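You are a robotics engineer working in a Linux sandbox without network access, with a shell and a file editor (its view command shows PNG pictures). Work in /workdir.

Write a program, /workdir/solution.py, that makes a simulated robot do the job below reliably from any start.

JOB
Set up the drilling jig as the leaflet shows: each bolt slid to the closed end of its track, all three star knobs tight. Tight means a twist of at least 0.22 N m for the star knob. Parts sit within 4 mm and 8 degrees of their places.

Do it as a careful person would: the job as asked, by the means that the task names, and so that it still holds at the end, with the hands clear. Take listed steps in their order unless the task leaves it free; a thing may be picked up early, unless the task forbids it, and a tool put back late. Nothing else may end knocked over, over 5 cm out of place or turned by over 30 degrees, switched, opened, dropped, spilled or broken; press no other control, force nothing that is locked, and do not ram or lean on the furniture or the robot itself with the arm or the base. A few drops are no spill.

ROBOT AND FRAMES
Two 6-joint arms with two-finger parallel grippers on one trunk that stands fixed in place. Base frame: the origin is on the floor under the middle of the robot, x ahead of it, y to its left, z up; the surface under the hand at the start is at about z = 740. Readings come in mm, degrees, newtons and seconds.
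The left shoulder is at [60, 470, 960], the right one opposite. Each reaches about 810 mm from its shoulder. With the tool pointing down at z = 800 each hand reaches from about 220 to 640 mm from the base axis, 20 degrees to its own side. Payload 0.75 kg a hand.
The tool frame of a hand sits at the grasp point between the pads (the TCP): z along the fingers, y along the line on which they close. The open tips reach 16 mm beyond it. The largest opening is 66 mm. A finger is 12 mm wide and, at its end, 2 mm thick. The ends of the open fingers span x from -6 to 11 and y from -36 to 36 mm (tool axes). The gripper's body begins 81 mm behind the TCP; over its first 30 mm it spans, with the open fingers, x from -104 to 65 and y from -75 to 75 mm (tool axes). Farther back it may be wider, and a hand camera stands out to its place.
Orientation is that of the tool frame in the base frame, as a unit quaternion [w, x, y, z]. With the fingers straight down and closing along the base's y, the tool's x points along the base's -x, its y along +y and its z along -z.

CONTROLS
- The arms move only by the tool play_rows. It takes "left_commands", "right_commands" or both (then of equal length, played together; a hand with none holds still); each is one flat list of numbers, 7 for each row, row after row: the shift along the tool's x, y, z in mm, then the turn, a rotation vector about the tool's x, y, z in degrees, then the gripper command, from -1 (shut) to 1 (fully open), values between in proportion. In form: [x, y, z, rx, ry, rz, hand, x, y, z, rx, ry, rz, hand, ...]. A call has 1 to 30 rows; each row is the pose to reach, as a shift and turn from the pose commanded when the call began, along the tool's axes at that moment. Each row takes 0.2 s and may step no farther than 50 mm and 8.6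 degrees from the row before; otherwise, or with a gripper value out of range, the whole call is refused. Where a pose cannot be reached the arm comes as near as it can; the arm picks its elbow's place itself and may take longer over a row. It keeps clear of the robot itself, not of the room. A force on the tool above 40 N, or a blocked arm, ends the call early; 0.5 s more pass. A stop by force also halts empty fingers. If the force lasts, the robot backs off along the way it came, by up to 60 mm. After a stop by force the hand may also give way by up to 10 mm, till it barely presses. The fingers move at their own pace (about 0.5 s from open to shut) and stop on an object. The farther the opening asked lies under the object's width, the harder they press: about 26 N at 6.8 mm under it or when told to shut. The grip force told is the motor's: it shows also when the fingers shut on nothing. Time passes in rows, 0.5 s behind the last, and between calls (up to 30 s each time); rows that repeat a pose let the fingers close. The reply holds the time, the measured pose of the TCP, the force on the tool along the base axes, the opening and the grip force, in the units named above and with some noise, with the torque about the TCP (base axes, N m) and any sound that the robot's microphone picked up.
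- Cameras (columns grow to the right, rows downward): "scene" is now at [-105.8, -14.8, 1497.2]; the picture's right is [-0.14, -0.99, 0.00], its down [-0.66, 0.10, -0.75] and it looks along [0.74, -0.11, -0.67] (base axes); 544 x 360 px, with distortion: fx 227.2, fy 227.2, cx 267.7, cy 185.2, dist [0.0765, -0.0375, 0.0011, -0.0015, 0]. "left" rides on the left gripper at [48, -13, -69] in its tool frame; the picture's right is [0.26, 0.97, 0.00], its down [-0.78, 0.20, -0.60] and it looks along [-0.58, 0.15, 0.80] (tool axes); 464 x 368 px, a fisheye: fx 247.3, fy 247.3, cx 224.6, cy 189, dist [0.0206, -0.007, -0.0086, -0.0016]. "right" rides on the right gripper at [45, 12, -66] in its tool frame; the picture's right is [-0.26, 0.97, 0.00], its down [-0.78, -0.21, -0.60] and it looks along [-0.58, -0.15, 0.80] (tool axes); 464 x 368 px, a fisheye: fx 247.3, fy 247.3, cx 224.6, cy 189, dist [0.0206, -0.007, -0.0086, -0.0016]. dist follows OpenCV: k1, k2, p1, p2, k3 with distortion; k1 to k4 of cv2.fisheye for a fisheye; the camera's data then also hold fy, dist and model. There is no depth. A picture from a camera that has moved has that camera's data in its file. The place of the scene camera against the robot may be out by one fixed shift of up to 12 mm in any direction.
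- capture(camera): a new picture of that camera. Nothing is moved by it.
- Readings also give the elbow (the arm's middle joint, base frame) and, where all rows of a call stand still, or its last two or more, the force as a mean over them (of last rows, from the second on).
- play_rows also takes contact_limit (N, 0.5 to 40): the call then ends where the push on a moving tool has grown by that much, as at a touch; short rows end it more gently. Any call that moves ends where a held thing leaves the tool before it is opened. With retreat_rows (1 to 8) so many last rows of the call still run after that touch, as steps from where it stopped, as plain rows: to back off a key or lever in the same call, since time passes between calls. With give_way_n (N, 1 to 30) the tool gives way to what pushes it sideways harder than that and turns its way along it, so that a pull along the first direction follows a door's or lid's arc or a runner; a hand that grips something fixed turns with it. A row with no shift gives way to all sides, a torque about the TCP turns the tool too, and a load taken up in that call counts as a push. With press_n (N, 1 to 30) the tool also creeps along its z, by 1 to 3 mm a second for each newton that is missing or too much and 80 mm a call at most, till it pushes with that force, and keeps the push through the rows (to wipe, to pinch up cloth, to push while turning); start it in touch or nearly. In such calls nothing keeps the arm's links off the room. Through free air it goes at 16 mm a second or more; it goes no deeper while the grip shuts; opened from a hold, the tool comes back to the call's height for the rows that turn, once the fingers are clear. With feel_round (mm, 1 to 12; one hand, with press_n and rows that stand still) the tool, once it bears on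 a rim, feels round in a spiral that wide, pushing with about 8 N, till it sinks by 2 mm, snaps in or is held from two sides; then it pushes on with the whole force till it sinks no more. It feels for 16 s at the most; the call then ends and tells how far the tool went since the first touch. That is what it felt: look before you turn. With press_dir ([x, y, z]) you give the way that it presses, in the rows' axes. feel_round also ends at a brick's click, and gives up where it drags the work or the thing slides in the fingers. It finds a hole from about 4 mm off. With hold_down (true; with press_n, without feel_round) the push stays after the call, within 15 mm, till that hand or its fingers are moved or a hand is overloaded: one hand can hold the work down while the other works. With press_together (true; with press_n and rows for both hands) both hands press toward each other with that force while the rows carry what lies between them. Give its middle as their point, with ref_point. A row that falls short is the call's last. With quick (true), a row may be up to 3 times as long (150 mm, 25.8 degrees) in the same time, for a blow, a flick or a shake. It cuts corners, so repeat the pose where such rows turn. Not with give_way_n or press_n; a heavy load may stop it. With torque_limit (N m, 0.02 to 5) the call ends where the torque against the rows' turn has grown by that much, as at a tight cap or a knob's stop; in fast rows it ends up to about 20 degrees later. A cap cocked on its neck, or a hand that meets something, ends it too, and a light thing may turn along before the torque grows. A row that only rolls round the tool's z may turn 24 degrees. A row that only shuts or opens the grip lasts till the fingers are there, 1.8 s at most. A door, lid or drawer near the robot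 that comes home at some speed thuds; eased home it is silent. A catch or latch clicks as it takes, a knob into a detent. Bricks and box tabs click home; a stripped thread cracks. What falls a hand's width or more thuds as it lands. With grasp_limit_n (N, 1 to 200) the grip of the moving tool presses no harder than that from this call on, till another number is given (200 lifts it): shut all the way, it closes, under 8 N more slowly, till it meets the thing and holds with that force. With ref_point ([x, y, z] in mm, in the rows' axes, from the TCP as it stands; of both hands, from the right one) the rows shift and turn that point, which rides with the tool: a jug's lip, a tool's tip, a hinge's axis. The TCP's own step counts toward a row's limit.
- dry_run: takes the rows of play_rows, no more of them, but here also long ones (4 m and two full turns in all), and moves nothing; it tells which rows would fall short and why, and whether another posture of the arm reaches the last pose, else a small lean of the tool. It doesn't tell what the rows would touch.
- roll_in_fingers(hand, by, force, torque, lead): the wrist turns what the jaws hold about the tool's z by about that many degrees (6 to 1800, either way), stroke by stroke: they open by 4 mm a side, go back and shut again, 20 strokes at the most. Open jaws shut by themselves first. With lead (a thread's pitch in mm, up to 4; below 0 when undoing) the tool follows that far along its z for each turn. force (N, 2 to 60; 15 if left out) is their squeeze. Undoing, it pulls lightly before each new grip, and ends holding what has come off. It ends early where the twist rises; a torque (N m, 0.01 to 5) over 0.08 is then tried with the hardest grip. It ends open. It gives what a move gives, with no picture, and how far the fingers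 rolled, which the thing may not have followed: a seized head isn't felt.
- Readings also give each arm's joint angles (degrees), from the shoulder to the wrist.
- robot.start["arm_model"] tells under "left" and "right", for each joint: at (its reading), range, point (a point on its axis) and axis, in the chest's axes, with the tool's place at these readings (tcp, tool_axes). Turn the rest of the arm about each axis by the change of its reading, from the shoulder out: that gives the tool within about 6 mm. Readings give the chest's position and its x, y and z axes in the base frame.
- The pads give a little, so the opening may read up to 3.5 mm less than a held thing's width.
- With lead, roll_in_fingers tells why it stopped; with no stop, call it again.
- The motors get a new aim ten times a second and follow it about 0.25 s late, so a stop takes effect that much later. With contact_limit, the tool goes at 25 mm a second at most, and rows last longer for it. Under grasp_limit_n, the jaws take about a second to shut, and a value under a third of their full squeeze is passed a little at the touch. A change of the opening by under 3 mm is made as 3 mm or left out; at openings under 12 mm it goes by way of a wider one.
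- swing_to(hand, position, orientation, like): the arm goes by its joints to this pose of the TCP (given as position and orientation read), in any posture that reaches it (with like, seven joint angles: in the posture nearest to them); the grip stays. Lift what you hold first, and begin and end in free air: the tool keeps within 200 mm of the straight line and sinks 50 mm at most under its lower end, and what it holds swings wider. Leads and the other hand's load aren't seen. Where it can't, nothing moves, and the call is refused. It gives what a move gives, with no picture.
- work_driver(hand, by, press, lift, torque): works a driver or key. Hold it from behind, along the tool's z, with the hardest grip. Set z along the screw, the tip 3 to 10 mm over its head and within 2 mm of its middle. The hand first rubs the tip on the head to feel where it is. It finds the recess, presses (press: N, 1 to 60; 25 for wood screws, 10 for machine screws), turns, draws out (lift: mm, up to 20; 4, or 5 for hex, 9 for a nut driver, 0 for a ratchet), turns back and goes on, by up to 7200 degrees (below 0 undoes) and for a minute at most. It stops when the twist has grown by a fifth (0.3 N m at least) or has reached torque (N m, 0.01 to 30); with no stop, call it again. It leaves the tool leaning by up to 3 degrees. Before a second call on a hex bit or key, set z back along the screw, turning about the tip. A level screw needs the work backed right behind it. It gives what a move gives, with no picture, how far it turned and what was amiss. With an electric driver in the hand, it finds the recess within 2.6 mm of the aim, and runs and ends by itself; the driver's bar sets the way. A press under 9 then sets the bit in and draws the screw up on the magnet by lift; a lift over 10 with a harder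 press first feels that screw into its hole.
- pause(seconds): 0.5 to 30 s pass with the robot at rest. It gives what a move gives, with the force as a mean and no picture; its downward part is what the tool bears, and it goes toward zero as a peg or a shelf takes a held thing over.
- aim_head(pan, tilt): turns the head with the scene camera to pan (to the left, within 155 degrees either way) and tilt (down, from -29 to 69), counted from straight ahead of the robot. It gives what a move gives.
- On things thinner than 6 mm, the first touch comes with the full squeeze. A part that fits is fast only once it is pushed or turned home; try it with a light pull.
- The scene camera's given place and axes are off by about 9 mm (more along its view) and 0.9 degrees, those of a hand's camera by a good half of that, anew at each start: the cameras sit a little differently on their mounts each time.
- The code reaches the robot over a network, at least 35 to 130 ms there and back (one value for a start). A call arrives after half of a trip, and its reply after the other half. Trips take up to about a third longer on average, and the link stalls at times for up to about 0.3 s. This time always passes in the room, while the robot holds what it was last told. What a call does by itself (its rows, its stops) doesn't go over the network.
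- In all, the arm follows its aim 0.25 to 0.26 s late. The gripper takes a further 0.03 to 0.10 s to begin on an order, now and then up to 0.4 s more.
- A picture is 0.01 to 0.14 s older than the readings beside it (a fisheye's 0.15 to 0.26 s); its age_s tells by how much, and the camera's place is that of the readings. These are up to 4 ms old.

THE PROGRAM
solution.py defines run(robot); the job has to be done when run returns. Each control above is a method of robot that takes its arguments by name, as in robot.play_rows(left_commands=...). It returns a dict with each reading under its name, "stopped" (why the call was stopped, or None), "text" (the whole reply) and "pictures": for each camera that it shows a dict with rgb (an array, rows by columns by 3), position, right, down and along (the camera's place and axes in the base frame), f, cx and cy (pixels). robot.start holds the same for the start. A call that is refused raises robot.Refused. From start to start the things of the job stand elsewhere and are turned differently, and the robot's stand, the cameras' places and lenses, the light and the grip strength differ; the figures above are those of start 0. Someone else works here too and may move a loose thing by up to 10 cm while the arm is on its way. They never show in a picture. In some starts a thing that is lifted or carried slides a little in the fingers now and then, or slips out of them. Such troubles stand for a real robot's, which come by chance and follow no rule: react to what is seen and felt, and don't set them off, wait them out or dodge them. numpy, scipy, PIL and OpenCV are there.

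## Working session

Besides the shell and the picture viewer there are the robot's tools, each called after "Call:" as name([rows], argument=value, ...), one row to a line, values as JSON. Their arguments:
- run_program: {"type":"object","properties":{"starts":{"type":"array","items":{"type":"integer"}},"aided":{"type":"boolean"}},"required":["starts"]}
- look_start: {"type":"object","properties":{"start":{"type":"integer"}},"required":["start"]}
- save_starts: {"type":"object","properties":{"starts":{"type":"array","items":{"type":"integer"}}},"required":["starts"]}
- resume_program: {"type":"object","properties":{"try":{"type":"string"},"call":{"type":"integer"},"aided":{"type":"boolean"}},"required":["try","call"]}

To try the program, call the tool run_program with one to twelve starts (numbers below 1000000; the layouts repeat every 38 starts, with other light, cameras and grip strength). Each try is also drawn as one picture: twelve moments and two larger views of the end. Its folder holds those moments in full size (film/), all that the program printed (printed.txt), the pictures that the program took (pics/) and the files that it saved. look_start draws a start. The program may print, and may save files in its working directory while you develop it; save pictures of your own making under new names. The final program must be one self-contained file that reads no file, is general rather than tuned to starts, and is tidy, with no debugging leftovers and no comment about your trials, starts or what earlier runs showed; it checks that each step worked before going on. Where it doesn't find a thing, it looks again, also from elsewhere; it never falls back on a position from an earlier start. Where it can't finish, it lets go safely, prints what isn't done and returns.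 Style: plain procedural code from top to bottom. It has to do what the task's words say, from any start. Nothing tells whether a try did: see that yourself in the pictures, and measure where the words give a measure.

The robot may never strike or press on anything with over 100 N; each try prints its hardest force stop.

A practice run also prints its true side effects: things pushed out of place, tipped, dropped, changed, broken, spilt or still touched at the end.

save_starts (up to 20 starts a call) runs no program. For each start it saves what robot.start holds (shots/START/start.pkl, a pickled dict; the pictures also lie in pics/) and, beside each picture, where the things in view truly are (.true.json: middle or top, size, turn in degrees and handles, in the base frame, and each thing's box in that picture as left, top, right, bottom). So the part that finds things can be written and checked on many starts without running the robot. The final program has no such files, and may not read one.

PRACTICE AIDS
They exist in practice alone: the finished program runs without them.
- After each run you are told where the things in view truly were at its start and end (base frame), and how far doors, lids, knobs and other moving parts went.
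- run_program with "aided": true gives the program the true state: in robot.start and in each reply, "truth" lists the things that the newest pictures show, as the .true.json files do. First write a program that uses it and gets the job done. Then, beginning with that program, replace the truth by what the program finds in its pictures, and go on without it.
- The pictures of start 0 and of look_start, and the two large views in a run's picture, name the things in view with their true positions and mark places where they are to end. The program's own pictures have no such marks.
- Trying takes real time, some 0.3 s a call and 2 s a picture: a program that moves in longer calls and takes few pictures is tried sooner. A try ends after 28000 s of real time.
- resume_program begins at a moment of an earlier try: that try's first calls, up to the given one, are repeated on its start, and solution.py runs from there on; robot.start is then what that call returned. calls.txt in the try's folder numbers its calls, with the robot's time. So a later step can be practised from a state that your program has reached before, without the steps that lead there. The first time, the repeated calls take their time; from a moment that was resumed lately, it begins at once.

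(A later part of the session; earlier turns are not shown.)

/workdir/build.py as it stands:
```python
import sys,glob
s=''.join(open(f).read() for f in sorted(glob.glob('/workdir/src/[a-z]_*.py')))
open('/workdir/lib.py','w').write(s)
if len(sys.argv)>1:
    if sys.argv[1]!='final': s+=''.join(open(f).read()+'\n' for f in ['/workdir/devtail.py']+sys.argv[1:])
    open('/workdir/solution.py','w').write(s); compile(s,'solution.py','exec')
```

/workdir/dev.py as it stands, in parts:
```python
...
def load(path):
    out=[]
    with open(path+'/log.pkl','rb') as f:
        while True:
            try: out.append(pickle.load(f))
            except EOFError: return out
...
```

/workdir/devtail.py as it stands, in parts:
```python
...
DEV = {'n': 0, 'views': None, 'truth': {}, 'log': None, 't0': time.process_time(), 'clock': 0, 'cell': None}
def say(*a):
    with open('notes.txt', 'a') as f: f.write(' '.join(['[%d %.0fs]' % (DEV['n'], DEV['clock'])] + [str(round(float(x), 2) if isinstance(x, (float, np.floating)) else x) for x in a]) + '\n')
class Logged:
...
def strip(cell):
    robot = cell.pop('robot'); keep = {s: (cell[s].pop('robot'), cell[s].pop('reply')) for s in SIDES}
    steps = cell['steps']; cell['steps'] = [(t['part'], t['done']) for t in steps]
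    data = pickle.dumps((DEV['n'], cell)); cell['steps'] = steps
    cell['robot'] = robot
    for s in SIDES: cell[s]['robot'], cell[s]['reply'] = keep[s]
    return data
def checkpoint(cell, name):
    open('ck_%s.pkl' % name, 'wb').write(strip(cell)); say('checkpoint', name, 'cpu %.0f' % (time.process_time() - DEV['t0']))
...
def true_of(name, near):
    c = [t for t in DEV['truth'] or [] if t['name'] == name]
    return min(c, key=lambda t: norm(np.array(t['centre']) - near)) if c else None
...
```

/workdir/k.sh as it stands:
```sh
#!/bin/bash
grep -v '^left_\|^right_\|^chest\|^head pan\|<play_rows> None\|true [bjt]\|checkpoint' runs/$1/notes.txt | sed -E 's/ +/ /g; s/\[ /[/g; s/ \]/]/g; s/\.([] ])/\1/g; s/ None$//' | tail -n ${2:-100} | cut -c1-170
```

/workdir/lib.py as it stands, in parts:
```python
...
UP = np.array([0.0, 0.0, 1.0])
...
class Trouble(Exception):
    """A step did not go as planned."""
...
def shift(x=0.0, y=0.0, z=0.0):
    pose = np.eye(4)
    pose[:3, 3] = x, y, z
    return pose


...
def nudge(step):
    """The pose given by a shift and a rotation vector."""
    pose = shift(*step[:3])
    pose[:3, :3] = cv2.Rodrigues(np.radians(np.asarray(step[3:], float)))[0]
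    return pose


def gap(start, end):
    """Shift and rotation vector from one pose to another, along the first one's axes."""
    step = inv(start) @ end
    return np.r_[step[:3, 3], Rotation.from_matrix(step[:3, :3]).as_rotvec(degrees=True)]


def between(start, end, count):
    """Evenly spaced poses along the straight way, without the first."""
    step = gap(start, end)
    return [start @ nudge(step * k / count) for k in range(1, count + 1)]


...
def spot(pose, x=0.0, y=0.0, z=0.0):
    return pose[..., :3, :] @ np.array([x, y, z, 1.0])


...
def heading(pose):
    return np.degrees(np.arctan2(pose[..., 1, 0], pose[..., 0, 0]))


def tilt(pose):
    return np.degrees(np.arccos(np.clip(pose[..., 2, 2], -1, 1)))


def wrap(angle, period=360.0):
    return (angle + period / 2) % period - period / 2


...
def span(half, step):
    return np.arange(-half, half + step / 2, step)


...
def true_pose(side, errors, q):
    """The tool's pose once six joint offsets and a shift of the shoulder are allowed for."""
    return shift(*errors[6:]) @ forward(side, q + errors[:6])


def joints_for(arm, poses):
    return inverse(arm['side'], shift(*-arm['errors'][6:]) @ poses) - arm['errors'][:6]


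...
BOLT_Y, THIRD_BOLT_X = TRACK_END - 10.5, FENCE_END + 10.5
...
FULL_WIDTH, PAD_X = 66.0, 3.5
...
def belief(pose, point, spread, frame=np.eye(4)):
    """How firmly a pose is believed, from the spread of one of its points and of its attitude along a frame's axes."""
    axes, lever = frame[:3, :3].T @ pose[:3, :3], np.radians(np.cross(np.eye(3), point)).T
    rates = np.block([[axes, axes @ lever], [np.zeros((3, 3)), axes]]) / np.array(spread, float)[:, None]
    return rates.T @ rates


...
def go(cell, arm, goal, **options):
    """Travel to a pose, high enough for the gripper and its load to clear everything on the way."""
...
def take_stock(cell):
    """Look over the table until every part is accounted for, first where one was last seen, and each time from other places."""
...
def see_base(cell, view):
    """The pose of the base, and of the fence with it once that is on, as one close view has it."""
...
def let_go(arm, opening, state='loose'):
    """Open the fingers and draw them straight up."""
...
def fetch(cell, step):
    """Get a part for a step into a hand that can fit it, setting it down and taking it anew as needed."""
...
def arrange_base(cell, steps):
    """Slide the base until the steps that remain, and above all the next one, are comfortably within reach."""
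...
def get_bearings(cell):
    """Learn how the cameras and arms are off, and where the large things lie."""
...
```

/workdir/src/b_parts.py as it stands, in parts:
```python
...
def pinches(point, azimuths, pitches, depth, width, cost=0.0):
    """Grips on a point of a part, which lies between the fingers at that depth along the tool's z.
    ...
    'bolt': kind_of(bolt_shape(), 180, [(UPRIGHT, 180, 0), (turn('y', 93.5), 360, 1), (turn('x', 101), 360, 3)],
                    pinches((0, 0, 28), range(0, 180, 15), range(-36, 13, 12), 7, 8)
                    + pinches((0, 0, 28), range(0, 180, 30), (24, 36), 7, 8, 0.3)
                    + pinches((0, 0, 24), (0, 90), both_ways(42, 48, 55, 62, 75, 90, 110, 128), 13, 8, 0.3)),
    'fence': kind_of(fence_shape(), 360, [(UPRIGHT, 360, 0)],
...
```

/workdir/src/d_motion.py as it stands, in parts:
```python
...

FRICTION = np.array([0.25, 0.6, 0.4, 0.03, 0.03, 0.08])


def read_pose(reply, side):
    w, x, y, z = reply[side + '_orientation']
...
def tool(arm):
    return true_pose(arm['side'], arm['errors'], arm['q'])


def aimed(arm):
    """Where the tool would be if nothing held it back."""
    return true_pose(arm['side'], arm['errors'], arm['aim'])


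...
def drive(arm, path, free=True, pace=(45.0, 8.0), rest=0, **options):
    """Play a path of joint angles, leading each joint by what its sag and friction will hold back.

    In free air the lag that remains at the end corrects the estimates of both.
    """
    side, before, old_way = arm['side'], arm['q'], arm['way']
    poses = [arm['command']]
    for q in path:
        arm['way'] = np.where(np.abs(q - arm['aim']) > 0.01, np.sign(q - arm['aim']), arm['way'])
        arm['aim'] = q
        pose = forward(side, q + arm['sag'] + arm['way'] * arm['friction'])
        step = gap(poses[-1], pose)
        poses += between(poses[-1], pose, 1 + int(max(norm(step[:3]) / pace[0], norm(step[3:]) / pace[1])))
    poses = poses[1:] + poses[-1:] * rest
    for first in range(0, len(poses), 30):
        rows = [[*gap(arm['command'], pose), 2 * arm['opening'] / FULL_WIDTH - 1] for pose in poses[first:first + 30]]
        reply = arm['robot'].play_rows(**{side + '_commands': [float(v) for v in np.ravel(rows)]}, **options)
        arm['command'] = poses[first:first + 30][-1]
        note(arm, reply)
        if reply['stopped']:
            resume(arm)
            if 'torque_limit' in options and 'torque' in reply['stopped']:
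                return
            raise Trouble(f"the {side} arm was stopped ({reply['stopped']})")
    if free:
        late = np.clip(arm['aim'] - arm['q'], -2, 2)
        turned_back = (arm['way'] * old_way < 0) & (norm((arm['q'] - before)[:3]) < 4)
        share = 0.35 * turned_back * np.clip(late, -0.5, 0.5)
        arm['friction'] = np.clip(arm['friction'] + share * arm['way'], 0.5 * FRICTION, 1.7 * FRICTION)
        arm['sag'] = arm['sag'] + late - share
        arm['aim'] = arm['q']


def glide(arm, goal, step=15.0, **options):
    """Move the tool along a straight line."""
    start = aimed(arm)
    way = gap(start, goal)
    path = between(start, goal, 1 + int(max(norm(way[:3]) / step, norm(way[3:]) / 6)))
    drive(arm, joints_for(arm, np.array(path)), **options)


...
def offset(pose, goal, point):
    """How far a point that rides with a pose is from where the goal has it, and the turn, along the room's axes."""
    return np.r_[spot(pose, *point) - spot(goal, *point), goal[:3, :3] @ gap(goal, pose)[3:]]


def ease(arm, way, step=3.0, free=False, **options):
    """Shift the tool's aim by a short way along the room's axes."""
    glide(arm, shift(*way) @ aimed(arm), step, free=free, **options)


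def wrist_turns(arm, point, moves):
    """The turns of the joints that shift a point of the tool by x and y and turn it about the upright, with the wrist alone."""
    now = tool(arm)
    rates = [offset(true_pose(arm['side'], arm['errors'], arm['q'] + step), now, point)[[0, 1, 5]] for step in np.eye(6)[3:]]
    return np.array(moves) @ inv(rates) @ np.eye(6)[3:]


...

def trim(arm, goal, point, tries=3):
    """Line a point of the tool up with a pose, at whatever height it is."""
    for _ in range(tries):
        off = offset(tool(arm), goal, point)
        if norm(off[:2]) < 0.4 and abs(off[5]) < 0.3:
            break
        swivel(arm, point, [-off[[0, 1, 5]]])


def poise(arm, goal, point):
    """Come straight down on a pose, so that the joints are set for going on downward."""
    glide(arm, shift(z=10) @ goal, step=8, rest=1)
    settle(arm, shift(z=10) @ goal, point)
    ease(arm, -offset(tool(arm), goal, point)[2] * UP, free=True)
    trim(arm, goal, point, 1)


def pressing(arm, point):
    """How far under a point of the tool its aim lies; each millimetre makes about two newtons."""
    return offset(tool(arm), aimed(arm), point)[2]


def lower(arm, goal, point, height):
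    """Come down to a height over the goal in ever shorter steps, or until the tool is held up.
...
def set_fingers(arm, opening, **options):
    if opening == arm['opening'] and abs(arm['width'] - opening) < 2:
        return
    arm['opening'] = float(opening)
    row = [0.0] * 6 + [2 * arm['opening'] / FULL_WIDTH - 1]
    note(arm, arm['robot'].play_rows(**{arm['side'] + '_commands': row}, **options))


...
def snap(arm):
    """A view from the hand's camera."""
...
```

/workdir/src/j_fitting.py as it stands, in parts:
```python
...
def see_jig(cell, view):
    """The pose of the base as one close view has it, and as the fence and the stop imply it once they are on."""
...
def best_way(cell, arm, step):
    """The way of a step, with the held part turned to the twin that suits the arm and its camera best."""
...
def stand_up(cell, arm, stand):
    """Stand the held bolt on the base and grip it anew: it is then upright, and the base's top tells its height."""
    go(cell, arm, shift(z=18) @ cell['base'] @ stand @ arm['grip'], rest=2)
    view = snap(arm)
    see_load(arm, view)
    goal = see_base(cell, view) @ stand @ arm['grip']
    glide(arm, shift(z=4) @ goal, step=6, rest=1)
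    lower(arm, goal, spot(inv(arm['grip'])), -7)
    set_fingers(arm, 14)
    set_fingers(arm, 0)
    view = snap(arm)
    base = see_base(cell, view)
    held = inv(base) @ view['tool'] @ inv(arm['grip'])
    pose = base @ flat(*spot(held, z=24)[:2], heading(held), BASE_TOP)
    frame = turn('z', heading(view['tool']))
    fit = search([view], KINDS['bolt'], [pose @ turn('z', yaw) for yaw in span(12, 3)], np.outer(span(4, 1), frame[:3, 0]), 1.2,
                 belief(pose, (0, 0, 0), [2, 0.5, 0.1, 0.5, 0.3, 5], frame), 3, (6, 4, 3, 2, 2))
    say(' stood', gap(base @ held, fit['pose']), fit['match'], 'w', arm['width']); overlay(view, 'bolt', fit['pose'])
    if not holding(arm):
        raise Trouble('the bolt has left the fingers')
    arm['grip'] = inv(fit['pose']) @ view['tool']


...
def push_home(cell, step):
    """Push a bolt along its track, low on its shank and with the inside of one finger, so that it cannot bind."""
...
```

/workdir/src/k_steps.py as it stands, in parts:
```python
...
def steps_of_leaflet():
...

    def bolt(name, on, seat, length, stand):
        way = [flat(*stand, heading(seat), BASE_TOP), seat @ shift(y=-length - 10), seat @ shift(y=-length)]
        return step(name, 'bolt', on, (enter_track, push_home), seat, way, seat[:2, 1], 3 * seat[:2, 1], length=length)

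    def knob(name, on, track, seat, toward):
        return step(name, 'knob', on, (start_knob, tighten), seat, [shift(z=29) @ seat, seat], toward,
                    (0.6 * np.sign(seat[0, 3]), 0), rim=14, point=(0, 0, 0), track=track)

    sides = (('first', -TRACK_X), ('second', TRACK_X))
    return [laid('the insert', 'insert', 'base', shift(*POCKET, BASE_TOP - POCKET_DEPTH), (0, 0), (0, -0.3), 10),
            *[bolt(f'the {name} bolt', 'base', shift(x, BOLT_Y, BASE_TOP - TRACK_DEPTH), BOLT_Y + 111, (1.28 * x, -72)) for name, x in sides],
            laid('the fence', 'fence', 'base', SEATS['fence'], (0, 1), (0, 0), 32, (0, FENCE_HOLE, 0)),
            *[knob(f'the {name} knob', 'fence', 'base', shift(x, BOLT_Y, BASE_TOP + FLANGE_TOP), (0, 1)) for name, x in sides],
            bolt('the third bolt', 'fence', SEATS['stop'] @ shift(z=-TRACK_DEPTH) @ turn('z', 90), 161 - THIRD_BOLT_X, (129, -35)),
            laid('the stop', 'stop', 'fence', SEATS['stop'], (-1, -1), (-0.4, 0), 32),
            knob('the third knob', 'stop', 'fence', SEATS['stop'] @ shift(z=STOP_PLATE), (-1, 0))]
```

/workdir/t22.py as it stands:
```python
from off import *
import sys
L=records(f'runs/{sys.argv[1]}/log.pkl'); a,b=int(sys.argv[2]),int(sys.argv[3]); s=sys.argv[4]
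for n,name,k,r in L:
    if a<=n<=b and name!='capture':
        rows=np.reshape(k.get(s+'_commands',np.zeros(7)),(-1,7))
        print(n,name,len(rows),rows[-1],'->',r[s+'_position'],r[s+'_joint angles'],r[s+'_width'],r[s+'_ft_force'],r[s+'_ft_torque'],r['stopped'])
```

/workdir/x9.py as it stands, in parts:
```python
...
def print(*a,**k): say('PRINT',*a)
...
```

```bash
cd /workdir && python - <<'E'
import pickle,glob
s=pickle.load(open(sorted(glob.glob('shots/*/start.pkl'))[0],'rb'))
m=s['arm_model']['left']
print(m.keys() if isinstance(m,dict) else type(m))
for k,v in (m.items() if isinstance(m,dict) else enumerate(m)): print(k,v if not isinstance(v,list) or not isinstance(v[0],dict) else [(j['at'],j['range']) for j in v])
E
python t22.py 030_start10 196 278 left | awk '{print}' | sed -E 's/.*\] \[([-0-9., ]+)\] [0-9.]+ \[.*/\1/' | awk -F, '{printf "%s ",$7}'; echo; cat off.py t25.py; ls tmp
```

```text
dict_keys(['at', 'range', 'point', 'axis', 'slides', 'tcp', 'tool_axes'])
at [50.59, 9.79, 0.0, 78.38, 0.03, 93.03, 50.4]
range [[-175.0, 175.0], [-104.0, 70.0], [0.0, 0.0], [2.0, 178.0], [-175.0, 175.0], [-105.0, 126.0], [-175.0, 175.0]]
point [[60.0, 470.0, -48.0], [60.0, 470.0, 0.0], [60.0, 470.0, 0.0], [129.6, 385.2, 285.5], [256.5, 230.8, 291.9], [320.0, 153.6, 295.1], [318.6, 155.2, 190.4]]
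axis [[0.0, 0.0, -1.0], [0.7727, 0.6348, 0.0], [0.0, 0.0, 0.0], [0.7727, 0.6348, 0.0], [-0.6345, 0.7723, -0.032], [0.7727, 0.6348, -0.0005], [0.0137, -0.0159, 0.9998]]
slides [False, False, False, False, False, False, False]
tcp [317.3, 156.7, 95.4]
tool_axes [[-0.9999, 0.0025, 0.0129], [0.0027, 0.9999, 0.0158], [-0.0129, 0.0159, -0.9998]]
 161.1  165.3  165.3  165.3  164.8  164.8  164.8  164.8  164.8  164.8  164.8  164.8  164.8  164.9  164.0  165.4  163.6  165.1  165.3  165.4  165.5  165.1  165.2  165.2  165.3  165.3  165.3  165.3  165.3  165.3  164.4  165.5  163.1  165.9  165.7  165.7  165.5  165.1  165.2  165.2  165.2  165.2  164.7  163.6  165.7  166.6  167.2  167.2  167.2  167.2  167.2  167.2  167.2  167.2  -29.4  -172.1  -175.1  -175.4  -175.4  -175.4  -175.4  -173.4  -174.9  -174.9  -174.9  -175.0  -175.1  -175.4  -175.4  -175.2  -175.2  -175.2  -169.7 
from lib import *
import pickle,sys,time,glob,json
np.set_printoptions(precision=1,suppress=True,linewidth=200)
def records(path):
    out=[]
    with open(path,'rb') as f:
        while True:
            try: out.append(pickle.load(f))
            except Exception: return out
def views(run): return records('/workdir/runs/%s/views.pkl'%run)
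def ready(v):
    w=dict(v); w.update(develop(v,v['eye']))
    if v.get('mount') is not None: mask_fingers(w,v['mount'],v['width'])
    return w
def save(n,im): cv2.imwrite(n,np.ascontiguousarray(im[...,::-1]))
def draw(v,mts=(),scale=1.,around=None,half=60,mask=False):
    im=v['rgb'].copy()
    if mask: im[v['free']<.5]=im[v['free']<.5]//2+np.uint8([0,0,100])
    im=cv2.resize(im,None,fx=scale,fy=scale,interpolation=cv2.INTER_CUBIC)
    for m,T in mts:
        at=showing(v,m,T)[0]
        for u in pixels(v,apply(T,at)) if len(at) else []:
            x,y=np.round((u+.5)*scale-.5).astype(int)
            if 0<=x<im.shape[1]-1 and 0<=y<im.shape[0]-1: im[y:y+1+(scale>2),x:x+1+(scale>2)]=(0,255,0) if scale>1.2 else (255,0,255)
    if around is not None:
        u=(pixels(v,np.array([around],float))[0]*scale).astype(int); h=int(half*scale)
        im=cv2.getRectSubPix(im,(2*h,2*h),(float(u[0]),float(u[1])))
    im=np.ascontiguousarray(im[::-1,::-1] if v['model']=='fisheye' else im)
    cv2.putText(im,str(v.get('n','')),(2,12),0,.45,(0,255,0))
    return im
def tile(ims,cols):
    h=max(i.shape[0] for i in ims); w=max(i.shape[1] for i in ims)
    W=np.zeros((h*((len(ims)+cols-1)//cols),w*cols,3),np.uint8)
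    for k,i in enumerate(ims): W[k//cols*h:k//cols*h+i.shape[0],k%cols*w:k%cols*w+i.shape[1]]=i
    return W
def rectify(v,o,eu,ev,ur,vr,res,step=0):
    U,V=np.meshgrid(np.arange(ur[0],ur[1],res),np.arange(vr[1],vr[0],-res))
    uv=pixels(v,np.array(o)+U[...,None]*np.array(eu)+V[...,None]*np.array(ev)).astype(np.float32)
    im=cv2.remap(v['rgb'],uv,None,cv2.INTER_CUBIC); g=im.copy()
    if step:
        for u in np.arange(np.ceil(ur[0]/step)*step,ur[1],step):
            x=int(round((u-ur[0])/res)); cv2.line(g,(x,0),(x,im.shape[0]),(0,0,255),1); cv2.putText(im,'%g'%u,(x+2,10),0,.35,(0,255,0))
        for w in np.arange(np.ceil(vr[0]/step)*step,vr[1],step):
            y=int(round((vr[1]-w)/res)); cv2.line(g,(0,y),(im.shape[1],y),(0,0,255),1); cv2.putText(im,'%g'%w,(0,y-2),0,.35,(0,255,0))
    return cv2.addWeighted(g,.25,im,.75,0)
def truth(s):
    seen={}
    for c in ('scene','left','right'):
        for t in json.load(open(f'/workdir/shots/{s%38}/pics/000_{c}.true.json'))['things']: seen[(t['name'],tuple(t['centre']))]=t
    return list(seen.values())
from off import *
for r in sorted(glob.glob('tmp/cell*.pkl'))[int(sys.argv[1])::2]:
    cell=pickle.load(open(r,'rb')); steps=steps_of_leaflet(); t0=time.time(); o=''
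    print(r[-6:-4],'edge',cell['edge'],spot(cell['base'])[:2],'%.0f'%heading(cell['base']))
    for i,s in enumerate(steps):
        for attempt in range(3):
            if i and work_cost(cell,[s],cell['base'])<3: break
            B,c,st=better_place(cell,steps[i:])
            if st<c+1+attempt: break
            move_base(cell,B); o+=' >[%d %d %d]'%(*spot(B)[:2],heading(B))
        B=cell['base']; seq=''
        m=min((plan(cell,s,p) for p in cell['parts'] if p['kind']==s['kind'] and p['state']=='loose'),key=lambda m:m['cost']); p=m['part']; c=m['cost']
        for k in range(5):
            seq+=m['arm']['side'][0]
            if m['stage'] is None: break
            p['pose']=m['stage']; m=plan(cell,s,p)
        K=KINDS[s['kind']]; g=K['grips'][m['grip']]; T=B@s['way']@K['twins'][:,None]@g
        e=joints_for(m['arm'],T)[...,2].min(1).max()
        p['pose']=B@s['seat']; p['state']='fitted'; o+=' %s:%s %.0f/%.0f'%(s['kind'][:2],seq,180-tilt(g),e)
    print('   ',o,'%.0fs'%(time.time()-t0),flush=True)
a.png
b.png
baseT.pkl
bolt.pkl
bolt.png
c.png
cal.pkl
cell38.pkl
cell41.pkl
cell50.pkl
cell52.pkl
cell58.pkl
cell60.pkl
cell61.pkl
cell62.pkl
cell64.pkl
cell69.pkl
cell70.pkl
cell73.pkl
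f0.png
f1.png
insert.pkl
insert.png
knob.pkl
knob.png
o0
o1
o2
p0.txt
p1.txt
src_028
src_before_rewrite
stop.pkl
stop.png
```

```bash
cd /workdir && python - <<'E'
import re
def sub(f,a,b,n=1):
    s=open(f).read(); assert s.count(a)>=1,(f,a); open(f,'w').write(s.replace(a,b) if n==0 else s.replace(a,b,n))
f='src/d_motion.py'
sub(f,"FRICTION = np.array([0.25, 0.6, 0.4, 0.03, 0.03, 0.08])\n","FRICTION = np.array([0.25, 0.6, 0.4, 0.03, 0.03, 0.08])\nMOST_SAG = np.array([3, 5, 5, 3, 4, 1])\nROLL_END = 172.5\n")
sub(f,"""    for q in path:
        arm['way']""","""    for q in path:
        q = np.r_[q[:5], np.clip(arm['aim'][5] + wrap(q[5] - arm['aim'][5]), -ROLL_END, ROLL_END)]
        arm['way']""")
sub(f,"""    if free:
        late = np.clip(arm['aim'] - arm['q'], -2, 2)
""","""    if free and np.abs(arm['aim'] - arm['q']).max() > 3: say('  LATE', arm['aim'] - arm['q'], arm['sag'], len(poses))
    if free:
        late = np.clip(arm['aim'] - arm['q'], -2, 2)
""")
sub(f,"arm['sag'] = arm['sag'] + late - share","arm['sag'] = np.clip(arm['sag'] + late - share, -MOST_SAG, MOST_SAG)")
f='src/b_parts.py'
sub(f,"""                    pinches((0, 0, 28), range(0, 180, 15), range(-36, 13, 12), 7, 8)
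                    + pinches((0, 0, 28), range(0, 180, 30), (24, 36), 7, 8, 0.3)
""","""                    pinches((0, 0, 24), span(10, 10), range(-30, 21, 10), 7, 8)
                    + pinches((0, 0, 26), range(0, 180, 20), span(36, 18), 7, 8, 0.3)
""")
f='src/k_steps.py'
sub(f,"def bolt(name, on, seat, length, stand):","def bolt(name, on, seat, length, stand, camera):")
sub(f,"seat[:2, 1], 3 * seat[:2, 1], length=length)","seat[:2, 1], camera, length=length)")
sub(f,"BOLT_Y + 111, (1.28 * x, -72)) for name, x in sides]","BOLT_Y + 111, (1.28 * x, -72), (x / 100, 0))\n              for name, x in sides]")
sub(f,"161 - THIRD_BOLT_X, (129, -35))","161 - THIRD_BOLT_X, (129, -35), (0, 1))")
E
python build.py && sed -i 's/^from lib import \*/from lib import *\nimport lib; lib.say=lib.overlay=lambda *a:None/' off.py && (python t25.py 0 > tmp/p0.txt 2>&1 & python t25.py 1 > tmp/p1.txt 2>&1; wait; cat tmp/p0.txt tmp/p1.txt); cat t30.py | head -50
```

```text
38 edge 291.0 [534.1 -28.2] 88
     >[391 -8 87] in:r 10/53 bo:lr 0/57 bo:l 10/50 fe:r 0/61 kn:lr 0/97 kn:l 0/90 bo:l 10/84 st:r 18/53 kn:lr 0/71 5s
50 edge 300.0 [479.8 -72.7] -28
     >[415 -72 -67] in:r 0/86 bo:l 0/69 bo:lr 0/104 fe:r 0/57 kn:l 0/49 kn:lr 0/52 bo:lr 0/79 st:r 18/78 kn:lrr 0/45 6s
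58 edge 294.0 [527.9  38.5] 4
     >[364 -1 14] in:r 0/62 bo:lr 0/104 bo:lr 20/53 fe:r 10/56 kn:l 0/87 kn:lll 0/62 >[409 58 34] bo:l 10/52 st:r 27/49 kn:lll 0/70 9s
61 edge 339.0 [516.6 -37.9] -175
     >[439 -77 174] in:r 0/52 >[409 -57 -155] bo:l 10/45 bo:l 0/57 fe:r 0/64 >[439 -57 164] kn:lrr 0/53 kn:lrr 0/90 bo:ll 0/59 st:r 50/79 kn:lrr 0/49 10s
64 edge 300.0 [468.9 -48.9] -93
     >[370 -28 -93] in:r 0/81 bo:l 0/98 bo:lr 0/110 fe:r 0/57 kn:l 0/55 kn:lr 0/77 bo:lr 0/102 st:r 45/74 kn:lll 0/45 5s
70 edge 288.0 [476.2  81.4] 58
     >[358 61 87] in:rl 0/75 bo:lr 10/50 bo:l 0/72 fe:r 10/45 kn:l 0/56 kn:l 0/111 bo:l 0/100 st:rl 50/107 kn:l 0/67 5s
41 edge 252.0 [421.   74.3] 84
     >[367 74 83] in:rl 0/74 bo:lr 10/49 bo:l 0/67 fe:r 20/55 kn:l 0/63 kn:l 0/111 bo:ll 0/97 st:rl 9/56 kn:l 0/70 6s
52 edge 297.0 [470.   8.] 89
     >[382 -31 88] in:r 10/58 bo:lr 0/59 bo:l 10/50 fe:r 0/66 kn:lr 0/99 kn:l 0/88 bo:ll 0/76 st:r 18/57 kn:lr 0/74 5s
60 edge 243.0 [456.1  58.6] -168
     >[358 78 -147] in:r 30/65 bo:l 0/95 bo:l 0/102 fe:r 20/56 kn:l 0/45 kn:l 0/54 bo:l 0/71 st:rl 27/104 kn:lll 0/69 7s
62 edge 300.0 [502.7  24.2] -109
     >[415 44 -109] in:r 20/69 bo:l 0/101 bo:l 0/48 fe:r 20/53 kn:l 0/45 kn:lr 0/55 bo:llr 0/82 st:rl 9/72 kn:lll 0/53 6s
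69 edge 291.0 [488.8  37.8] -92
     >[406 17 -92] in:r 0/59 bo:l 0/103 bo:l 20/51 fe:r 20/57 kn:l 0/59 kn:lrr 0/53 bo:lrr 0/85 st:rrll 40/91 kn:lll 0/53 4s
73 edge 357.0 [571.9  80.6] 3
     >[427 120 3] in:rl 10/74 bo:l 0/65 bo:ll 30/44 >[427 20 43] fe:r 10/38 kn:l 0/69 kn:lll 0/74 bo:ll 10/42 st:r 45/54 kn:lll 0/51 8s
from off import *
V=views('029_start4'); vs={s:[v for v in V if v['side']==s and v['mount'] is not None][0] for s in SIDES}
steps=steps_of_leaflet()
def info(v,model,pose,screens,point):
    at,across,tints,weight=showing(v,model,pose,screens)
    cam=inv(v['eye'])@pose; uv=project(v,apply(cam,at)); fr=sample(v['free'],uv[None])[0]>.9
    at,across,weight,uv=at[fr],across[fr],weight[fr],uv[fr]
    if len(at)<3: return np.zeros((6,6))
    rates=np.stack([project(v,apply(cam,at+.05*e))-uv for e in np.eye(3)],1)/.05
    sight=unit(at-spot(inv(cam))); tan=unit(np.einsum('mk,mku->mu',np.cross(across,sight),rates)); nr=tan[:,::-1]*[1,-1]
    pull=np.einsum('mku,mu->mk',rates,nr); J=np.c_[pull,np.radians(np.cross(apply(pose,at)-point,pull@pose[:3,:3].T))]; J[:,:3]=pull@pose[:3,:3].T
    return J.T@(J*weight[:,None])/8/.25*.6
for name,k,w,tcp,fence in (('bolt1',1,7,None,0),('bolt2',2,7,None,0),('bolt3',6,7,None,1),('knob1',4,35,1,1),('knob2',5,35,1,1),('knob3',8,35,1,1),('knob1o',4,56,1,1),('knob2o',5,56,1,1),('knob3o',8,56,1,1)):
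  for side in ('left','right'):
    s=steps[k]; P=s['way'][0] if not tcp else shift(z=15)@s['way'][-1]; point=spot(P); o=''
    v=dict(vs[side],width=w); v=ready(v)
    for az in range(0,360,30):
        T=shift(*point)@shift(z=38)@turn('z',az+180)@DOWN
        v['eye']=T@v['mount']; scr=[p@inv(P) for p in KINDS[s['kind']]['solids']]
        fs=[p@inv(SEATS['fence']) for p in KINDS['fence']['solids']] if fence else []
        I=info(v,BASE,np.eye(4),scr+fs,point)+np.diag(1/np.array([6,6,2.5,.8,.8,3])**2)
        if fence: I=I+info(v,KINDS['fence'],SEATS['fence'],scr,point)
        sd=np.sqrt(np.diag(inv(I)))[:3]; o+=' %4.2f'%norm(sd)
    print('%-7s%-6s'%(name,side),o)
print(' '*13,*['%4d'%a for a in range(0,360,30)],'= camera side (tool x) in base frame')
```

```bash
cd /workdir && python - <<'E'
def sub(f,a,b):
    s=open(f).read(); assert s.count(a)==1,(f,a); open(f,'w').write(s.replace(a,b))
sub('src/j_fitting.py',"""    goal = see_base(cell, view) @ stand @ arm['grip']
    glide(arm, shift(z=4) @ goal, step=6, rest=1)
    lower(arm, goal, spot(inv(arm['grip'])), -7)
    set_fingers(arm, 14)
    set_fingers(arm, 0)
""","""    stand = see_base(cell, view) @ stand
    glide(arm, shift(z=4) @ stand @ arm['grip'], step=6, rest=1)
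    lower(arm, stand @ arm['grip'], spot(inv(arm['grip'])), -7)
    set_fingers(arm, 16)
    ease(arm, (14 - spot(inv(stand) @ tool(arm), PAD_X, 0, 16)[2]) * UP)
    set_fingers(arm, 0, grasp_limit_n=200)
""")
sub('src/j_fitting.py',"belief(pose, (0, 0, 0), [2, 0.5, 0.1, 0.5, 0.3, 5], frame)","belief(pose, (0, 0, 0), [2, 0.5, 0.1, 1, 0.3, 8], frame)")
sub('src/d_motion.py','''def trim(arm''','''def slack(arm):
    """Where the tool would be if nothing held its wrist back."""
    return true_pose(arm['side'], arm['errors'], np.r_[arm['q'][:3], arm['aim'][3:]])


def feed(arm, point, way, moves, **options):
    """Shift the tool's aim by a short way while the wrist makes small moves."""
    path = joints_for(arm, np.array(between(aimed(arm), shift(*way) @ aimed(arm), len(moves))))
    drive(arm, path + wrist_turns(arm, point, moves), free=False, **options)


def trim(arm''')
E
cat > x9.py <<'E'
_print=print
def print(*a,**k): say('PRINT',*a)
rng=np.random.default_rng()
SHAKE=np.array([[1,2.5],[0,-2.5],[-1,2.5],[0,-2.5],[0,0]])
def trial_enter(cell, arm, step):
    stand, _, mouth = best_way(cell, arm, step)
    nose = spot(mouth) + 11 * step['toward']
    def at(depth, height=0, tip=0):
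        return jig @ shift(*nose + depth * step['toward'] + height * UP) @ nudge([0,0,0,*tip*np.cross(step['toward'],UP)]) @ shift(*-nose) @ mouth @ arm['grip']
    def where(pose):
        off=offset(pose, at(0), point)
        return np.array([off[:3]@across, off[:3]@along, off[2], off[5]])
    def moves(forward,side,yaw,shake=1):
        return [np.r_[forward*along[:2]*min((i+1)/3,1)+(side+shake*s)*across[:2], yaw+shake*t] for i,(s,t) in enumerate(SHAKE)]
    for k in range(9):
        f1=float(rng.choice([2,5,200])); f2=float(rng.choice([1,2.5])); lead=float(rng.choice([2,3]))
        stand_up(cell, arm, stand)
        tb=true_of('track bolt',spot(tool(arm))); tB=true_of('jig base',spot(cell['base']))
        yerr=tb and round(float(wrap(tb['yaw']-tB['yaw']-heading(inv(cell['base'])@tool(arm)@inv(arm['grip'])),90)),1)
        jig = cell['base']; point = spot(inv(mouth @ arm['grip']), *nose)
        go(cell, arm, at(-4, 19, -2))
        along = jig[:3, :3] @ step['toward']; across=np.cross(along,UP)
        poise(arm, at(-4, 8, -2), point)
        jig = see_jig(cell, snap(arm))[step['on']]; before=cell['base']
        trim(arm, at(-2), point)
        while where(tool(arm))[2]>3.8 and pressing(arm,point)<3.5: ease(arm,-min(0.5*(where(tool(arm))[2]-2.8),2)*UP)
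        trim(arm, at(0), point, 2)
        log=[]; met=None; down=0; first=True
        for n in range(24):
            now,free=where(tool(arm)),where(slack(arm)); lag=free[1]-now[1]
            log.append('%.1f/%.1f(%.1f)'%(now[1],now[2],lag)+(' w%.1f'%arm['width'] if n<2 or abs(arm['width']-w0)>0.7 else '')); w0=arm['width']
            if now[1]>9 or now[2]<-2.6 or pressing(arm,point)>4: break
            down=0.55*(lag>0.45*lead)
            feed(arm,point,-down*UP,moves(lead-lag,-free[0],-free[3],0.8*(lag>0.45*lead)),**({'grasp_limit_n':f1} if n==0 else {}))
        in1=now[1]>9; log.append('| s%.1f'%now[0]); z1=now[2]
        if in1:
            arm.update(aim=np.r_[arm['q'][:3], arm['aim'][3:]], way=arm['way'] * [0, 0, 0, 1, 1, 1])
            for n in range(8):
                now,free=where(tool(arm)),where(slack(arm)); lag=free[1]-now[1]
                if n: log.append('%.1f/%.1f(%.1f)'%(now[1],now[2],lag)+(' w%.1f'%arm['width'] if n<2 or abs(arm['width']-w0)>0.7 else '')); w0=arm['width']
                if now[1]>(27 if k>=5 else 19): break
                feed(arm,point,np.clip(5-lag,0,5)*along+0.5*np.clip(z1-now[2],-1,1)*UP,moves(0,np.clip(now[0]-free[0],-1,1)*0.7,0,0.8),**({'grasp_limit_n':f2} if n==0 else {}))
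        view = snap(arm)
        jig = see_jig(cell, view)[step['on']]
        end=where(view['tool']); ok=end[1]>16 and abs(end[2])<4
        tb=true_of('track bolt',spot(view['tool']))
        say('TRIAL',json.dumps({'f':[f1,f2,lead],'ok':bool(ok),'in1':bool(in1),'log':' '.join(log),'end':end.round(1).tolist(),'pushed':round(float(norm(gap(before,cell['base'])[:2])),1),
           'lean':round(float(180-tilt(tool(arm)))),'head':round(float(heading(inv(jig)@tool(arm)))),'elbow':round(float(arm['q'][2])),'side':arm['side'],'step':step['name'],'yerr':yerr,
           'tilt':tb and tb['tilt'],'yaw':tb and round(wrap(tb['yaw']-true_of('jig base',spot(jig))['yaw'],90)),'z':tb and tb['centre'][2]}))
        if ok and k>=5:
            step['part'] = arm['load']
            set_fingers(arm,24,grasp_limit_n=200)
            let_go(arm, 24, 'fitted')
            step['part']['pose'] = cell['base'] @ shift(*end[1] * step['toward']) @ mouth
            return
        for n in range(12):
            now,free=where(tool(arm)),where(slack(arm))
            if now[1]<-3: break
            feed(arm,point,-np.clip(6+free[1]-now[1],0,6)*along+0.5*np.clip(z1-now[2],-1,1)*UP,moves(0,0,0,0.8))
        drive(arm,[arm['aim']],False,grasp_limit_n=200)
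    raise Trouble('no entry')
def work(cell,steps):
    cell['steps']=steps
    try:
        try: get_bearings(cell)
        except Trouble as t: say('TROUBLE',t); get_bearings(cell)
        take_stock(cell); arrange_base(cell,steps); checkpoint(cell,'%d'%DEV['n'])
        for k in (1,2):
            step=steps[k]; say('STEP',step['name'])
            arrange_base(cell,steps[k:])
            arm=fetch(cell,step); checkpoint(cell,'%d'%DEV['n'])
            trial_enter(cell,arm,step)
            try: push_home(cell,step)
            except Trouble as t: say('TROUBLE',t)
    except Exception: say('CRASH',traceback.format_exc())
    say('cpu',time.process_time()-DEV['t0'])
_run=run
def run(robot): _run(Logged(robot))
E
cat > t26.py <<'E'
import glob,json,sys
full=len(sys.argv)>2
for p in sorted(glob.glob('runs/%s*/notes.txt'%sys.argv[1])):
    print(p.split('/')[1]); last=None
    for l in open(p):
        if 'TRIAL' in l:
            t=json.loads(l[l.index('{'):]); key=(t['step'])
            if key!=last: print('  ',t['step'],t['side'],'lean',t['lean'],'head',t['head'],'elbow',t['elbow']); last=key
            print('   ',l[1:l.index(' ')],'OK' if t['ok'] else '--','%g,%g,%g'%tuple(t['f']),'ye',t['yerr'],t['log'] if full and (not t['ok'] or sys.argv[2]=='a') else '','=> %.1f %.0f %.1f'%tuple(t['end'][:3]),'p',t['pushed'],'t',t['tilt'],t['yaw'],t['z'])
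        elif 'Trouble' in l or 'TROUBLE' in l or 'Error' in l or 'LATE' in l: print('  ',l.strip()[:150])
E
python build.py x9.py
```

```text
(no output)
```

Call:
run_program(starts=[4,6,11], aided=true)

```text
start 4: the program ran to its end; ended at 400 s after 270 calls; force stops 0; side effects: jig bolt0 is still touched; picture: runs/031_start4/film.png
truly, at the start (base frame, mm): jig base middle [547.0, 44.0, 753.0], turned -8.0 degrees; backing insert middle [521.0, -382.0, 754.0], turned 44.0 degrees; jig fence middle [546.0, -216.0, 765.0], turned -161.0 degrees; fence stop middle [394.0, -407.0, 755.0], turned 120.0 degrees; track bolt middle [506.0, 220.0, 769.0], turned -63.0 degrees; track bolt middle [565.0, 222.0, 769.0], turned -90.0 degrees; track bolt middle [640.0, 222.0, 769.0], turned -90.0 degrees; star knob middle [471.0, 270.0, 767.0], turned 14.0 degrees; star knob middle [565.0, 298.0, 767.0], turned 90.0 degrees; star knob middle [689.0, 339.0, 758.0], turned -8.0 degrees; knob board middle [565.0, 260.0, 744.0], turned -90.0 degrees
truly, at the end (base frame, mm): jig base middle [397.0, 27.0, 753.0], turned -75.0 degrees; backing insert middle [521.0, -382.0, 754.0], turned 44.0 degrees; jig fence middle [546.0, -216.0, 765.0], turned -161.0 degrees; fence stop middle [394.0, -407.0, 755.0], turned 120.0 degrees; track bolt middle [269.0, 98.0, 774.0], turned -83.0 degrees; track bolt middle [565.0, 227.0, 769.0], turned -92.0 degrees; track bolt middle [640.0, 225.0, 769.0], turned -92.0 degrees; star knob middle [567.0, 302.0, 767.0], turned 88.0 degrees; star knob middle [689.0, 339.0, 758.0], turned -8.0 degrees; fence board middle [550.0, -320.0, 761.0], turned -90.0 degrees; knob board middle [566.0, 265.0,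 744.0], turned -92.0 degrees

start 6: the program ran to its end; ended at 323 s after 194 calls; force stops 0; side effects: none; picture: runs/031_start6/film.png
truly, at the start (base frame, mm): jig base middle [474.0, 27.0, 753.0], turned 50.0 degrees; backing insert middle [583.0, -403.0, 750.0], turned -46.0 degrees; jig fence middle [500.0, -219.0, 765.0], turned -180.0 degrees; fence stop middle [497.0, -319.0, 760.0], turned -128.0 degrees; track bolt middle [436.0, 296.0, 769.0], turned -113.0 degrees; track bolt middle [515.0, 273.0, 769.0], turned -90.0 degrees; track bolt middle [567.0, 270.0, 769.0], turned 50.0 degrees; star knob middle [455.0, 345.0, 767.0], turned 114.0 degrees; star knob middle [515.0, 348.0, 767.0], turned 90.0 degrees; star knob middle [620.0, 374.0, 767.0], turned 106.0 degrees; knob board middle [515.0, 310.0, 744.0], turned -90.0 degrees; fence board middle [500.0, -270.0, 761.0], turned -90.0 degrees
truly, at the end (base frame, mm): jig base middle [378.0, 39.0, 753.0], turned 68.0 degrees; backing insert middle [583.0, -403.0, 750.0], turned -46.0 degrees; jig fence middle [500.0, -219.0, 765.0], turned -180.0 degrees; fence stop middle [497.0, -319.0, 760.0], turned -128.0 degrees; track bolt middle [436.0, 296.0, 769.0], turned -113.0 degrees; track bolt middle [515.0, 273.0, 769.0], turned -90.0 degrees; track bolt middle [409.0, -86.0, 771.0], turned -117.0 degrees; star knob middle [455.0, 345.0, 767.0], turned 114.0 degrees; star knob middle [515.0, 348.0, 767.0], turned 90.0 degrees; star knob middle [620.0, 374.0, 767.0], turned 106.0 degrees; fence board middle [500.0, -270.0, 761.0], turned -90.0 degrees; knob board middle [515.0, 310.0, 744.0], turned -90.0 degrees; leaflet middle [809.0, 28.0, 873.0], turned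 -86.0 degrees

start 11: the program ran to its end; ended at 806 s after 597 calls; force stops 0; side effects: none; picture: runs/031_start11/film.png
truly, at the start (base frame, mm): jig base middle [485.0, -57.0, 753.0], turned 124.0 degrees; backing insert middle [429.0, -480.0, 754.0], turned -166.0 degrees; jig fence middle [510.0, -308.0, 765.0], turned -178.0 degrees; fence stop middle [508.0, -443.0, 760.0], turned 60.0 degrees; track bolt middle [392.0, 184.0, 760.0], turned -13.0 degrees; track bolt middle [515.0, 173.0, 769.0], turned -90.0 degrees; track bolt middle [590.0, 173.0, 769.0], turned -90.0 degrees; star knob middle [447.0, 218.0, 767.0], turned 125.0 degrees; star knob middle [521.0, 268.0, 767.0], turned 37.0 degrees; star knob middle [590.0, 248.0, 767.0], turned 90.0 degrees; fence board middle [488.0, -370.0, 761.0], turned -84.0 degrees; leaflet middle [809.0, -82.0, 873.0], turned -92.0 degrees
truly, at the end (base frame, mm): jig base middle [368.0, -82.0, 753.0], turned 113.0 degrees; backing insert middle [429.0, -480.0, 754.0], turned -166.0 degrees; jig fence middle [510.0, -308.0, 765.0], turned -178.0 degrees; fence stop middle [508.0, -443.0, 760.0], turned 60.0 degrees; track bolt middle [345.0, -201.0, 778.0], turned 112.0 degrees; track bolt middle [414.0, 112.0, 745.0], turned -75.0 degrees; track bolt middle [590.0, 173.0, 769.0], turned -90.0 degrees; star knob middle [447.0, 218.0, 767.0], turned 125.0 degrees; star knob middle [521.0, 268.0, 767.0], turned 37.0 degrees; knob board middle [515.0, 210.0, 744.0], turned -90.0 degrees; fence board middle [488.0, -370.0, 761.0], turned -84.0 degrees; leaflet middle [809.0, -82.0, 873.0], turned -92.0 degrees
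```

```bash
cd /workdir; python t26.py 031 a | cut -c1-420; ./k.sh 031_start6 14
```

```text
031_start11
   the first bolt right lean 9 head -174 elbow 55
    143 -- 2,1,3 ye 14.1 -0.3/2.6(-1.8) w6.2 1.6/4.6(-1.5) w7.2 8.0/1.8(-0.7) 10.9/4.8(-2.8) | s1.5 10.9/5.1(-1.5) w7.1 14.9/5.6(-0.2) 19.4/6.0(0.6) => 1.2 8 2.4 p 7.0 t 6 20 783.0
    190 OK 5,1,2 ye 7.7 -0.7/2.4(1.3) w6.2 1.5/2.1(0.4) w7.0 3.0/2.7(-0.9) 5.9/1.1(0.6) 6.0/1.1(2.1) 5.8/0.8(1.8) 6.8/1.5(0.3) 7.1/1.4(1.8) 7.9/0.9(1.7) 8.8/1.0(0.4) 10.3/1.1(0.1) | s2.1 13.6/1.7(0.1) w7.1 18.7/2.6(1.2) 22.0/1.8(-0.1) => 1.3 23 1.2 p 0.8 t 0 4 779.0
    239 -- 5,1,2 ye -2.5 0.3/1.5(2.1) w6.2 1.5/0.7(1.1) w6.8 2.2/0.7(0.4) 2.9/0.8(1.5) 3.0/0.5(2.1) 3.0/0.4(1.8) 3.0/0.3(1.3) 3.5/0.5(0.3) 3.4/0.4(3.0) 3.4/0.2(1.6) 3.2/0.1(2.3) 3.3/0.0(0.6) 3.8/-0.1(2.4) 3.7/-0.0(0.8) | s0.2 => -0.6 4 -0.3 p 0.3 t 2 -4 778.0
    281 OK 2,1,3 ye -11.6 0.7/0.8(1.7) w6.2 1.8/-0.7(2.4) w7.1 2.7/-0.6(2.0) 3.9/-0.8(2.0) 4.1/-0.9(1.9) 5.9/-0.8(0.3) 6.2/-1.0(2.6) 8.2/-1.2(1.1) 8.9/-2.4(4.0) 10.3/-2.5(1.4) | s0.5 13.1/-2.1(1.8) w7.1 16.0/-2.2(2.4) 20.1/-2.1(1.0) => 0.6 20 -2.5 p 0.2 t 2 -6 778.0
    337 -- 200,2.5,2 ye -0.9 -0.5/2.9(2.7) w6.1 -0.2/2.7(0.7) w6.1 -0.3/2.6(2.0) 0.8/1.8(1.6) 1.0/1.8(1.4) 1.2/1.8(1.8) 1.5/1.4(1.5) 1.4/1.1(1.9) 2.0/0.1(1.6) 3.1/-0.9(0.9) 5.2/-1.8(0.2) 5.3/-2.1(2.6) 6.0/-1.9(1.1) 6.3/-1.9(1.4) 6.2/-1.9(1.3) 6.6/-1.9(1.1) 6.7/-1.9(1.4) 7.2/-2.1(1.0) | s1.9 => 2.3 3 -2.0 p 2.2 t 1 -1 778.0
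    369 -- 2,1,3 ye -3.3 -2.1/9.1(3.5) w6.1 | s-0.0 => -1.5 1 7.2 p 2.8 t 3 -3 786.0
    420 OK 200,1,2 ye -3.7 -0.2/2.5(0.5) w6.1 0.0/2.6(1.8) w6.1 0.2/2.4(0.6) 0.1/2.2(2.1) 0.9/2.2(0.7) 2.4/1.0(2.6) 4.1/0.0(0.3) 5.7/0.3(0.6) 6.8/0.3(0.2) 7.5/0.4(0.7) 8.1/0.4(1.7) 9.4/0.5(0.4) | s1.1 12.7/0.6(-0.4) w7.0 18.2/0.3(1.3) 20.4/1.8(0.7) 23.0/2.5(1.7) 26.3/3.4(1.0) 33.1/0.6(0.5) => 1.5 26 -0.1 p 3.9 t 3 0 779.0
   the second bolt left lean 2 head -3 elbow 48
    493 OK 5,2.5,2 ye 9.6 0.5/3.3(0.3) w6.2 1.4/2.5(1.7) w7.0 1.7/2.2(0.8) 3.1/2.1(1.0) 3.3/1.9(2.0) 3.5/1.1(1.4) 3.9/-0.1(2.2) 4.2/-0.2(1.5) 4.8/-0.2(1.4) 5.0/-0.2(1.2) 6.0/-0.3(1.1) 7.1/-0.2(1.4) 7.6/-0.2(0.8) 7.8/-0.3(2.1) 8.2/0.1(1.1) 8.8/-0.2(1.4) 9.4/-0.1(1.4) | s-0.3 12.4/0.2(0.7) w7.1 13.4/0.2(0.9) 15.0/0.5(1.7) 22.8/0.4(1.9) => -1.2 22 0.1 p 0.8 t 1 5 779.0
    549 OK 5,1,2 ye -0.5 0.6/1.6(2.3) w6.2 1.1/0.8(0.8) w6.8 2.0/0.8(1.0) 2.9/0.5(1.0) 4.1/0.2(0.5) 4.4/0.2(1.1) 4.6/-0.0(1.1) 4.9/-0.0(0.9) 5.2/-0.0(1.0) 5.3/-0.3(1.6) 5.5/-0.5(1.6) 6.2/-0.3(1.7) 6.5/-0.4(1.3) 6.8/-0.8(1.7) 7.2/-0.8(1.3) 7.1/-0.9(1.7) 8.1/-0.9(0.8) 8.3/-0.8(1.5) 8.7/-1.5(2.0) 9.0/-2.4(1.5) | s1.0 11.0/-2.6(1.6) w7.1 14.5/-2.0(0.9) 16.0/-1.4(2.7) 18.9/-1.5(2.0) 22.6/-1.8(2.4) => 0.1 21 -1.6 p 1.0 t 2
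    593 OK 5,1,3 ye -5.9 0.6/1.1(1.1) w6.1 1.5/0.6(1.2) w7.0 2.9/0.7(0.8) 4.4/-1.2(2.3) 6.4/-1.0(0.7) 7.8/-0.9(1.8) 9.7/-0.9(0.4) | s-1.6 13.3/-0.5(0.6) w7.2 16.7/-0.6(1.1) 20.6/-0.3(-0.1) => -1.3 20 0.1 p 0.3 t 0 0 779.0
   raise Trouble(f"the {side} arm was stopped ({reply['stopped']})")
   <run_path>.Trouble: the left arm was stopped (stopped in row 1 (left hand): the held thing left the tool; the commanded pose is now the measured one)
031_start4
   the first bolt left lean 2 head 179 elbow 85
    116 OK 5,1,2 ye 0.1 -0.3/1.7(0.0) w6.2 1.5/1.5(0.4) w6.8 3.4/1.5(0.4) 4.8/1.5(1.1) 6.0/1.3(0.5) 7.5/1.5(0.7) 9.9/1.8(-0.4) | s-0.2 14.3/1.9(0.3) w7.3 16.2/2.6(0.8) 22.4/1.9(1.0) => 0.5 22 1.3 p 0.7 t 1 0 778.0
    166 OK 5,2.5,2 ye -0.5 1.7/3.4(-0.3) w6.2 1.4/3.1(1.5) w6.8 3.0/1.5(0.1) 4.4/1.2(0.7) 4.5/1.0(0.3) 4.5/1.0(2.0) 4.6/0.9(0.8) 4.7/0.7(1.4) 6.8/-0.2(0.7) 8.3/0.1(0.5) 9.5/-0.1(1.0) | s0.5 11.9/-0.7(0.8) w7.2 17.3/-0.5(0.1) 23.4/0.1(-0.3) => 1.9 22 0.4 p 0.2 t 3 -2 778.0
    218 -- 5,2.5,3 ye -0.7 0.2/3.3(0.0) w6.2 0.8/3.1(0.3) w6.8 1.8/3.2(0.3) 4.0/3.0(1.0) 4.2/3.1(0.2) 4.4/3.0(2.0) 4.5/2.4(1.6) 4.6/2.3(2.1) 5.4/2.2(1.7) 6.0/2.1(2.0) 7.0/2.0(2.3) 8.1/1.7(1.6) 8.5/1.2(3.0) 16.1/0.7(-0.4) | s-1.6 17.2/1.0(-0.1) w7.2 20.5/1.4(0.0) => -0.8 15 1.4 p 3.0 t 3 -9 778.0
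    265 -- 5,2.5,2 ye -7.6 -3.0/3.2(2.0) w6.3 -1.5/3.2(1.1) w6.9 -1.4/2.9(2.0) -1.2/2.7(1.7) | s-0.8 => -1.2 8 5.3 p 7.1 t 6 -9 776.0
   raise Trouble(f"the {side} arm was stopped ({reply['stopped']})")
   <run_path>.Trouble: the left arm was stopped (stopped in row 5 (left hand): the held thing left the tool; the commanded pose is now the measured one)
031_start6
   the first bolt right lean 2 head -180 elbow 66
    129 OK 200,1,3 ye -0.1 -0.7/2.5(2.0) w6.1 0.8/2.1(1.1) w6.1 1.9/2.1(2.3) 2.0/1.3(1.7) 3.7/0.3(1.6) 5.2/0.2(1.7) 5.5/-0.2(2.3) 6.3/0.1(1.2) 6.4/0.2(3.1) 6.9/-0.0(1.5) 8.0/0.1(1.9) 8.6/0.1(2.1) 9.4/0.1(2.1) | s0.7 12.5/0.3(1.7) w7.0 15.6/0.4(1.0) 20.7/0.6(1.5) => 0.3 21 0.8 p 0.7 t 2 0 778.0
    174 OK 2,1,2 ye -0.9 -0.5/-0.1(-1.5) w6.1 2.1/-0.1(-1.0) w7.0 2.3/0.2(-0.4) 2.4/0.3(-0.4) 2.9/0.3(0.4) 4.3/0.0(1.3) 6.2/0.1(-0.6) 8.9/0.2(-0.2) 11.5/0.3(0.0) | s-1.9 15.0/0.4(-1.6) w7.2 18.3/1.2(0.5) 23.6/1.0(-0.3) => -2.4 20 1.5 p 3.2 t 3 -1 779.0
   raise Trouble('the bolt has left the fingers')
   <run_path>.Trouble: the bolt has left the fingers
[194 322s] base [-0.1 0.3 1.2 0.3 0.2 -0] 0.79
[194 322s] stood [3 0.5 -3.9 0.8 1.4 -11.2] 0.16 w 0.0
[194 322s] CRASH Traceback (most recent call last):
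 File "solution.py", line 2132, in work
 trial_enter(cell,arm,step)
 ~~~~~~~~~~~^^^^^^^^^^^^^^^
 File "solution.py", line 2077, in trial_enter
 stand_up(cell, arm, stand)
 ~~~~~~~~^^^^^^^^^^^^^^^^^^
 File "solution.py", line 1712, in stand_up
 raise Trouble('the bolt has left the fingers')
<run_path>.Trouble: the bolt has left the fingers

[194 322s] cpu 22.13
```

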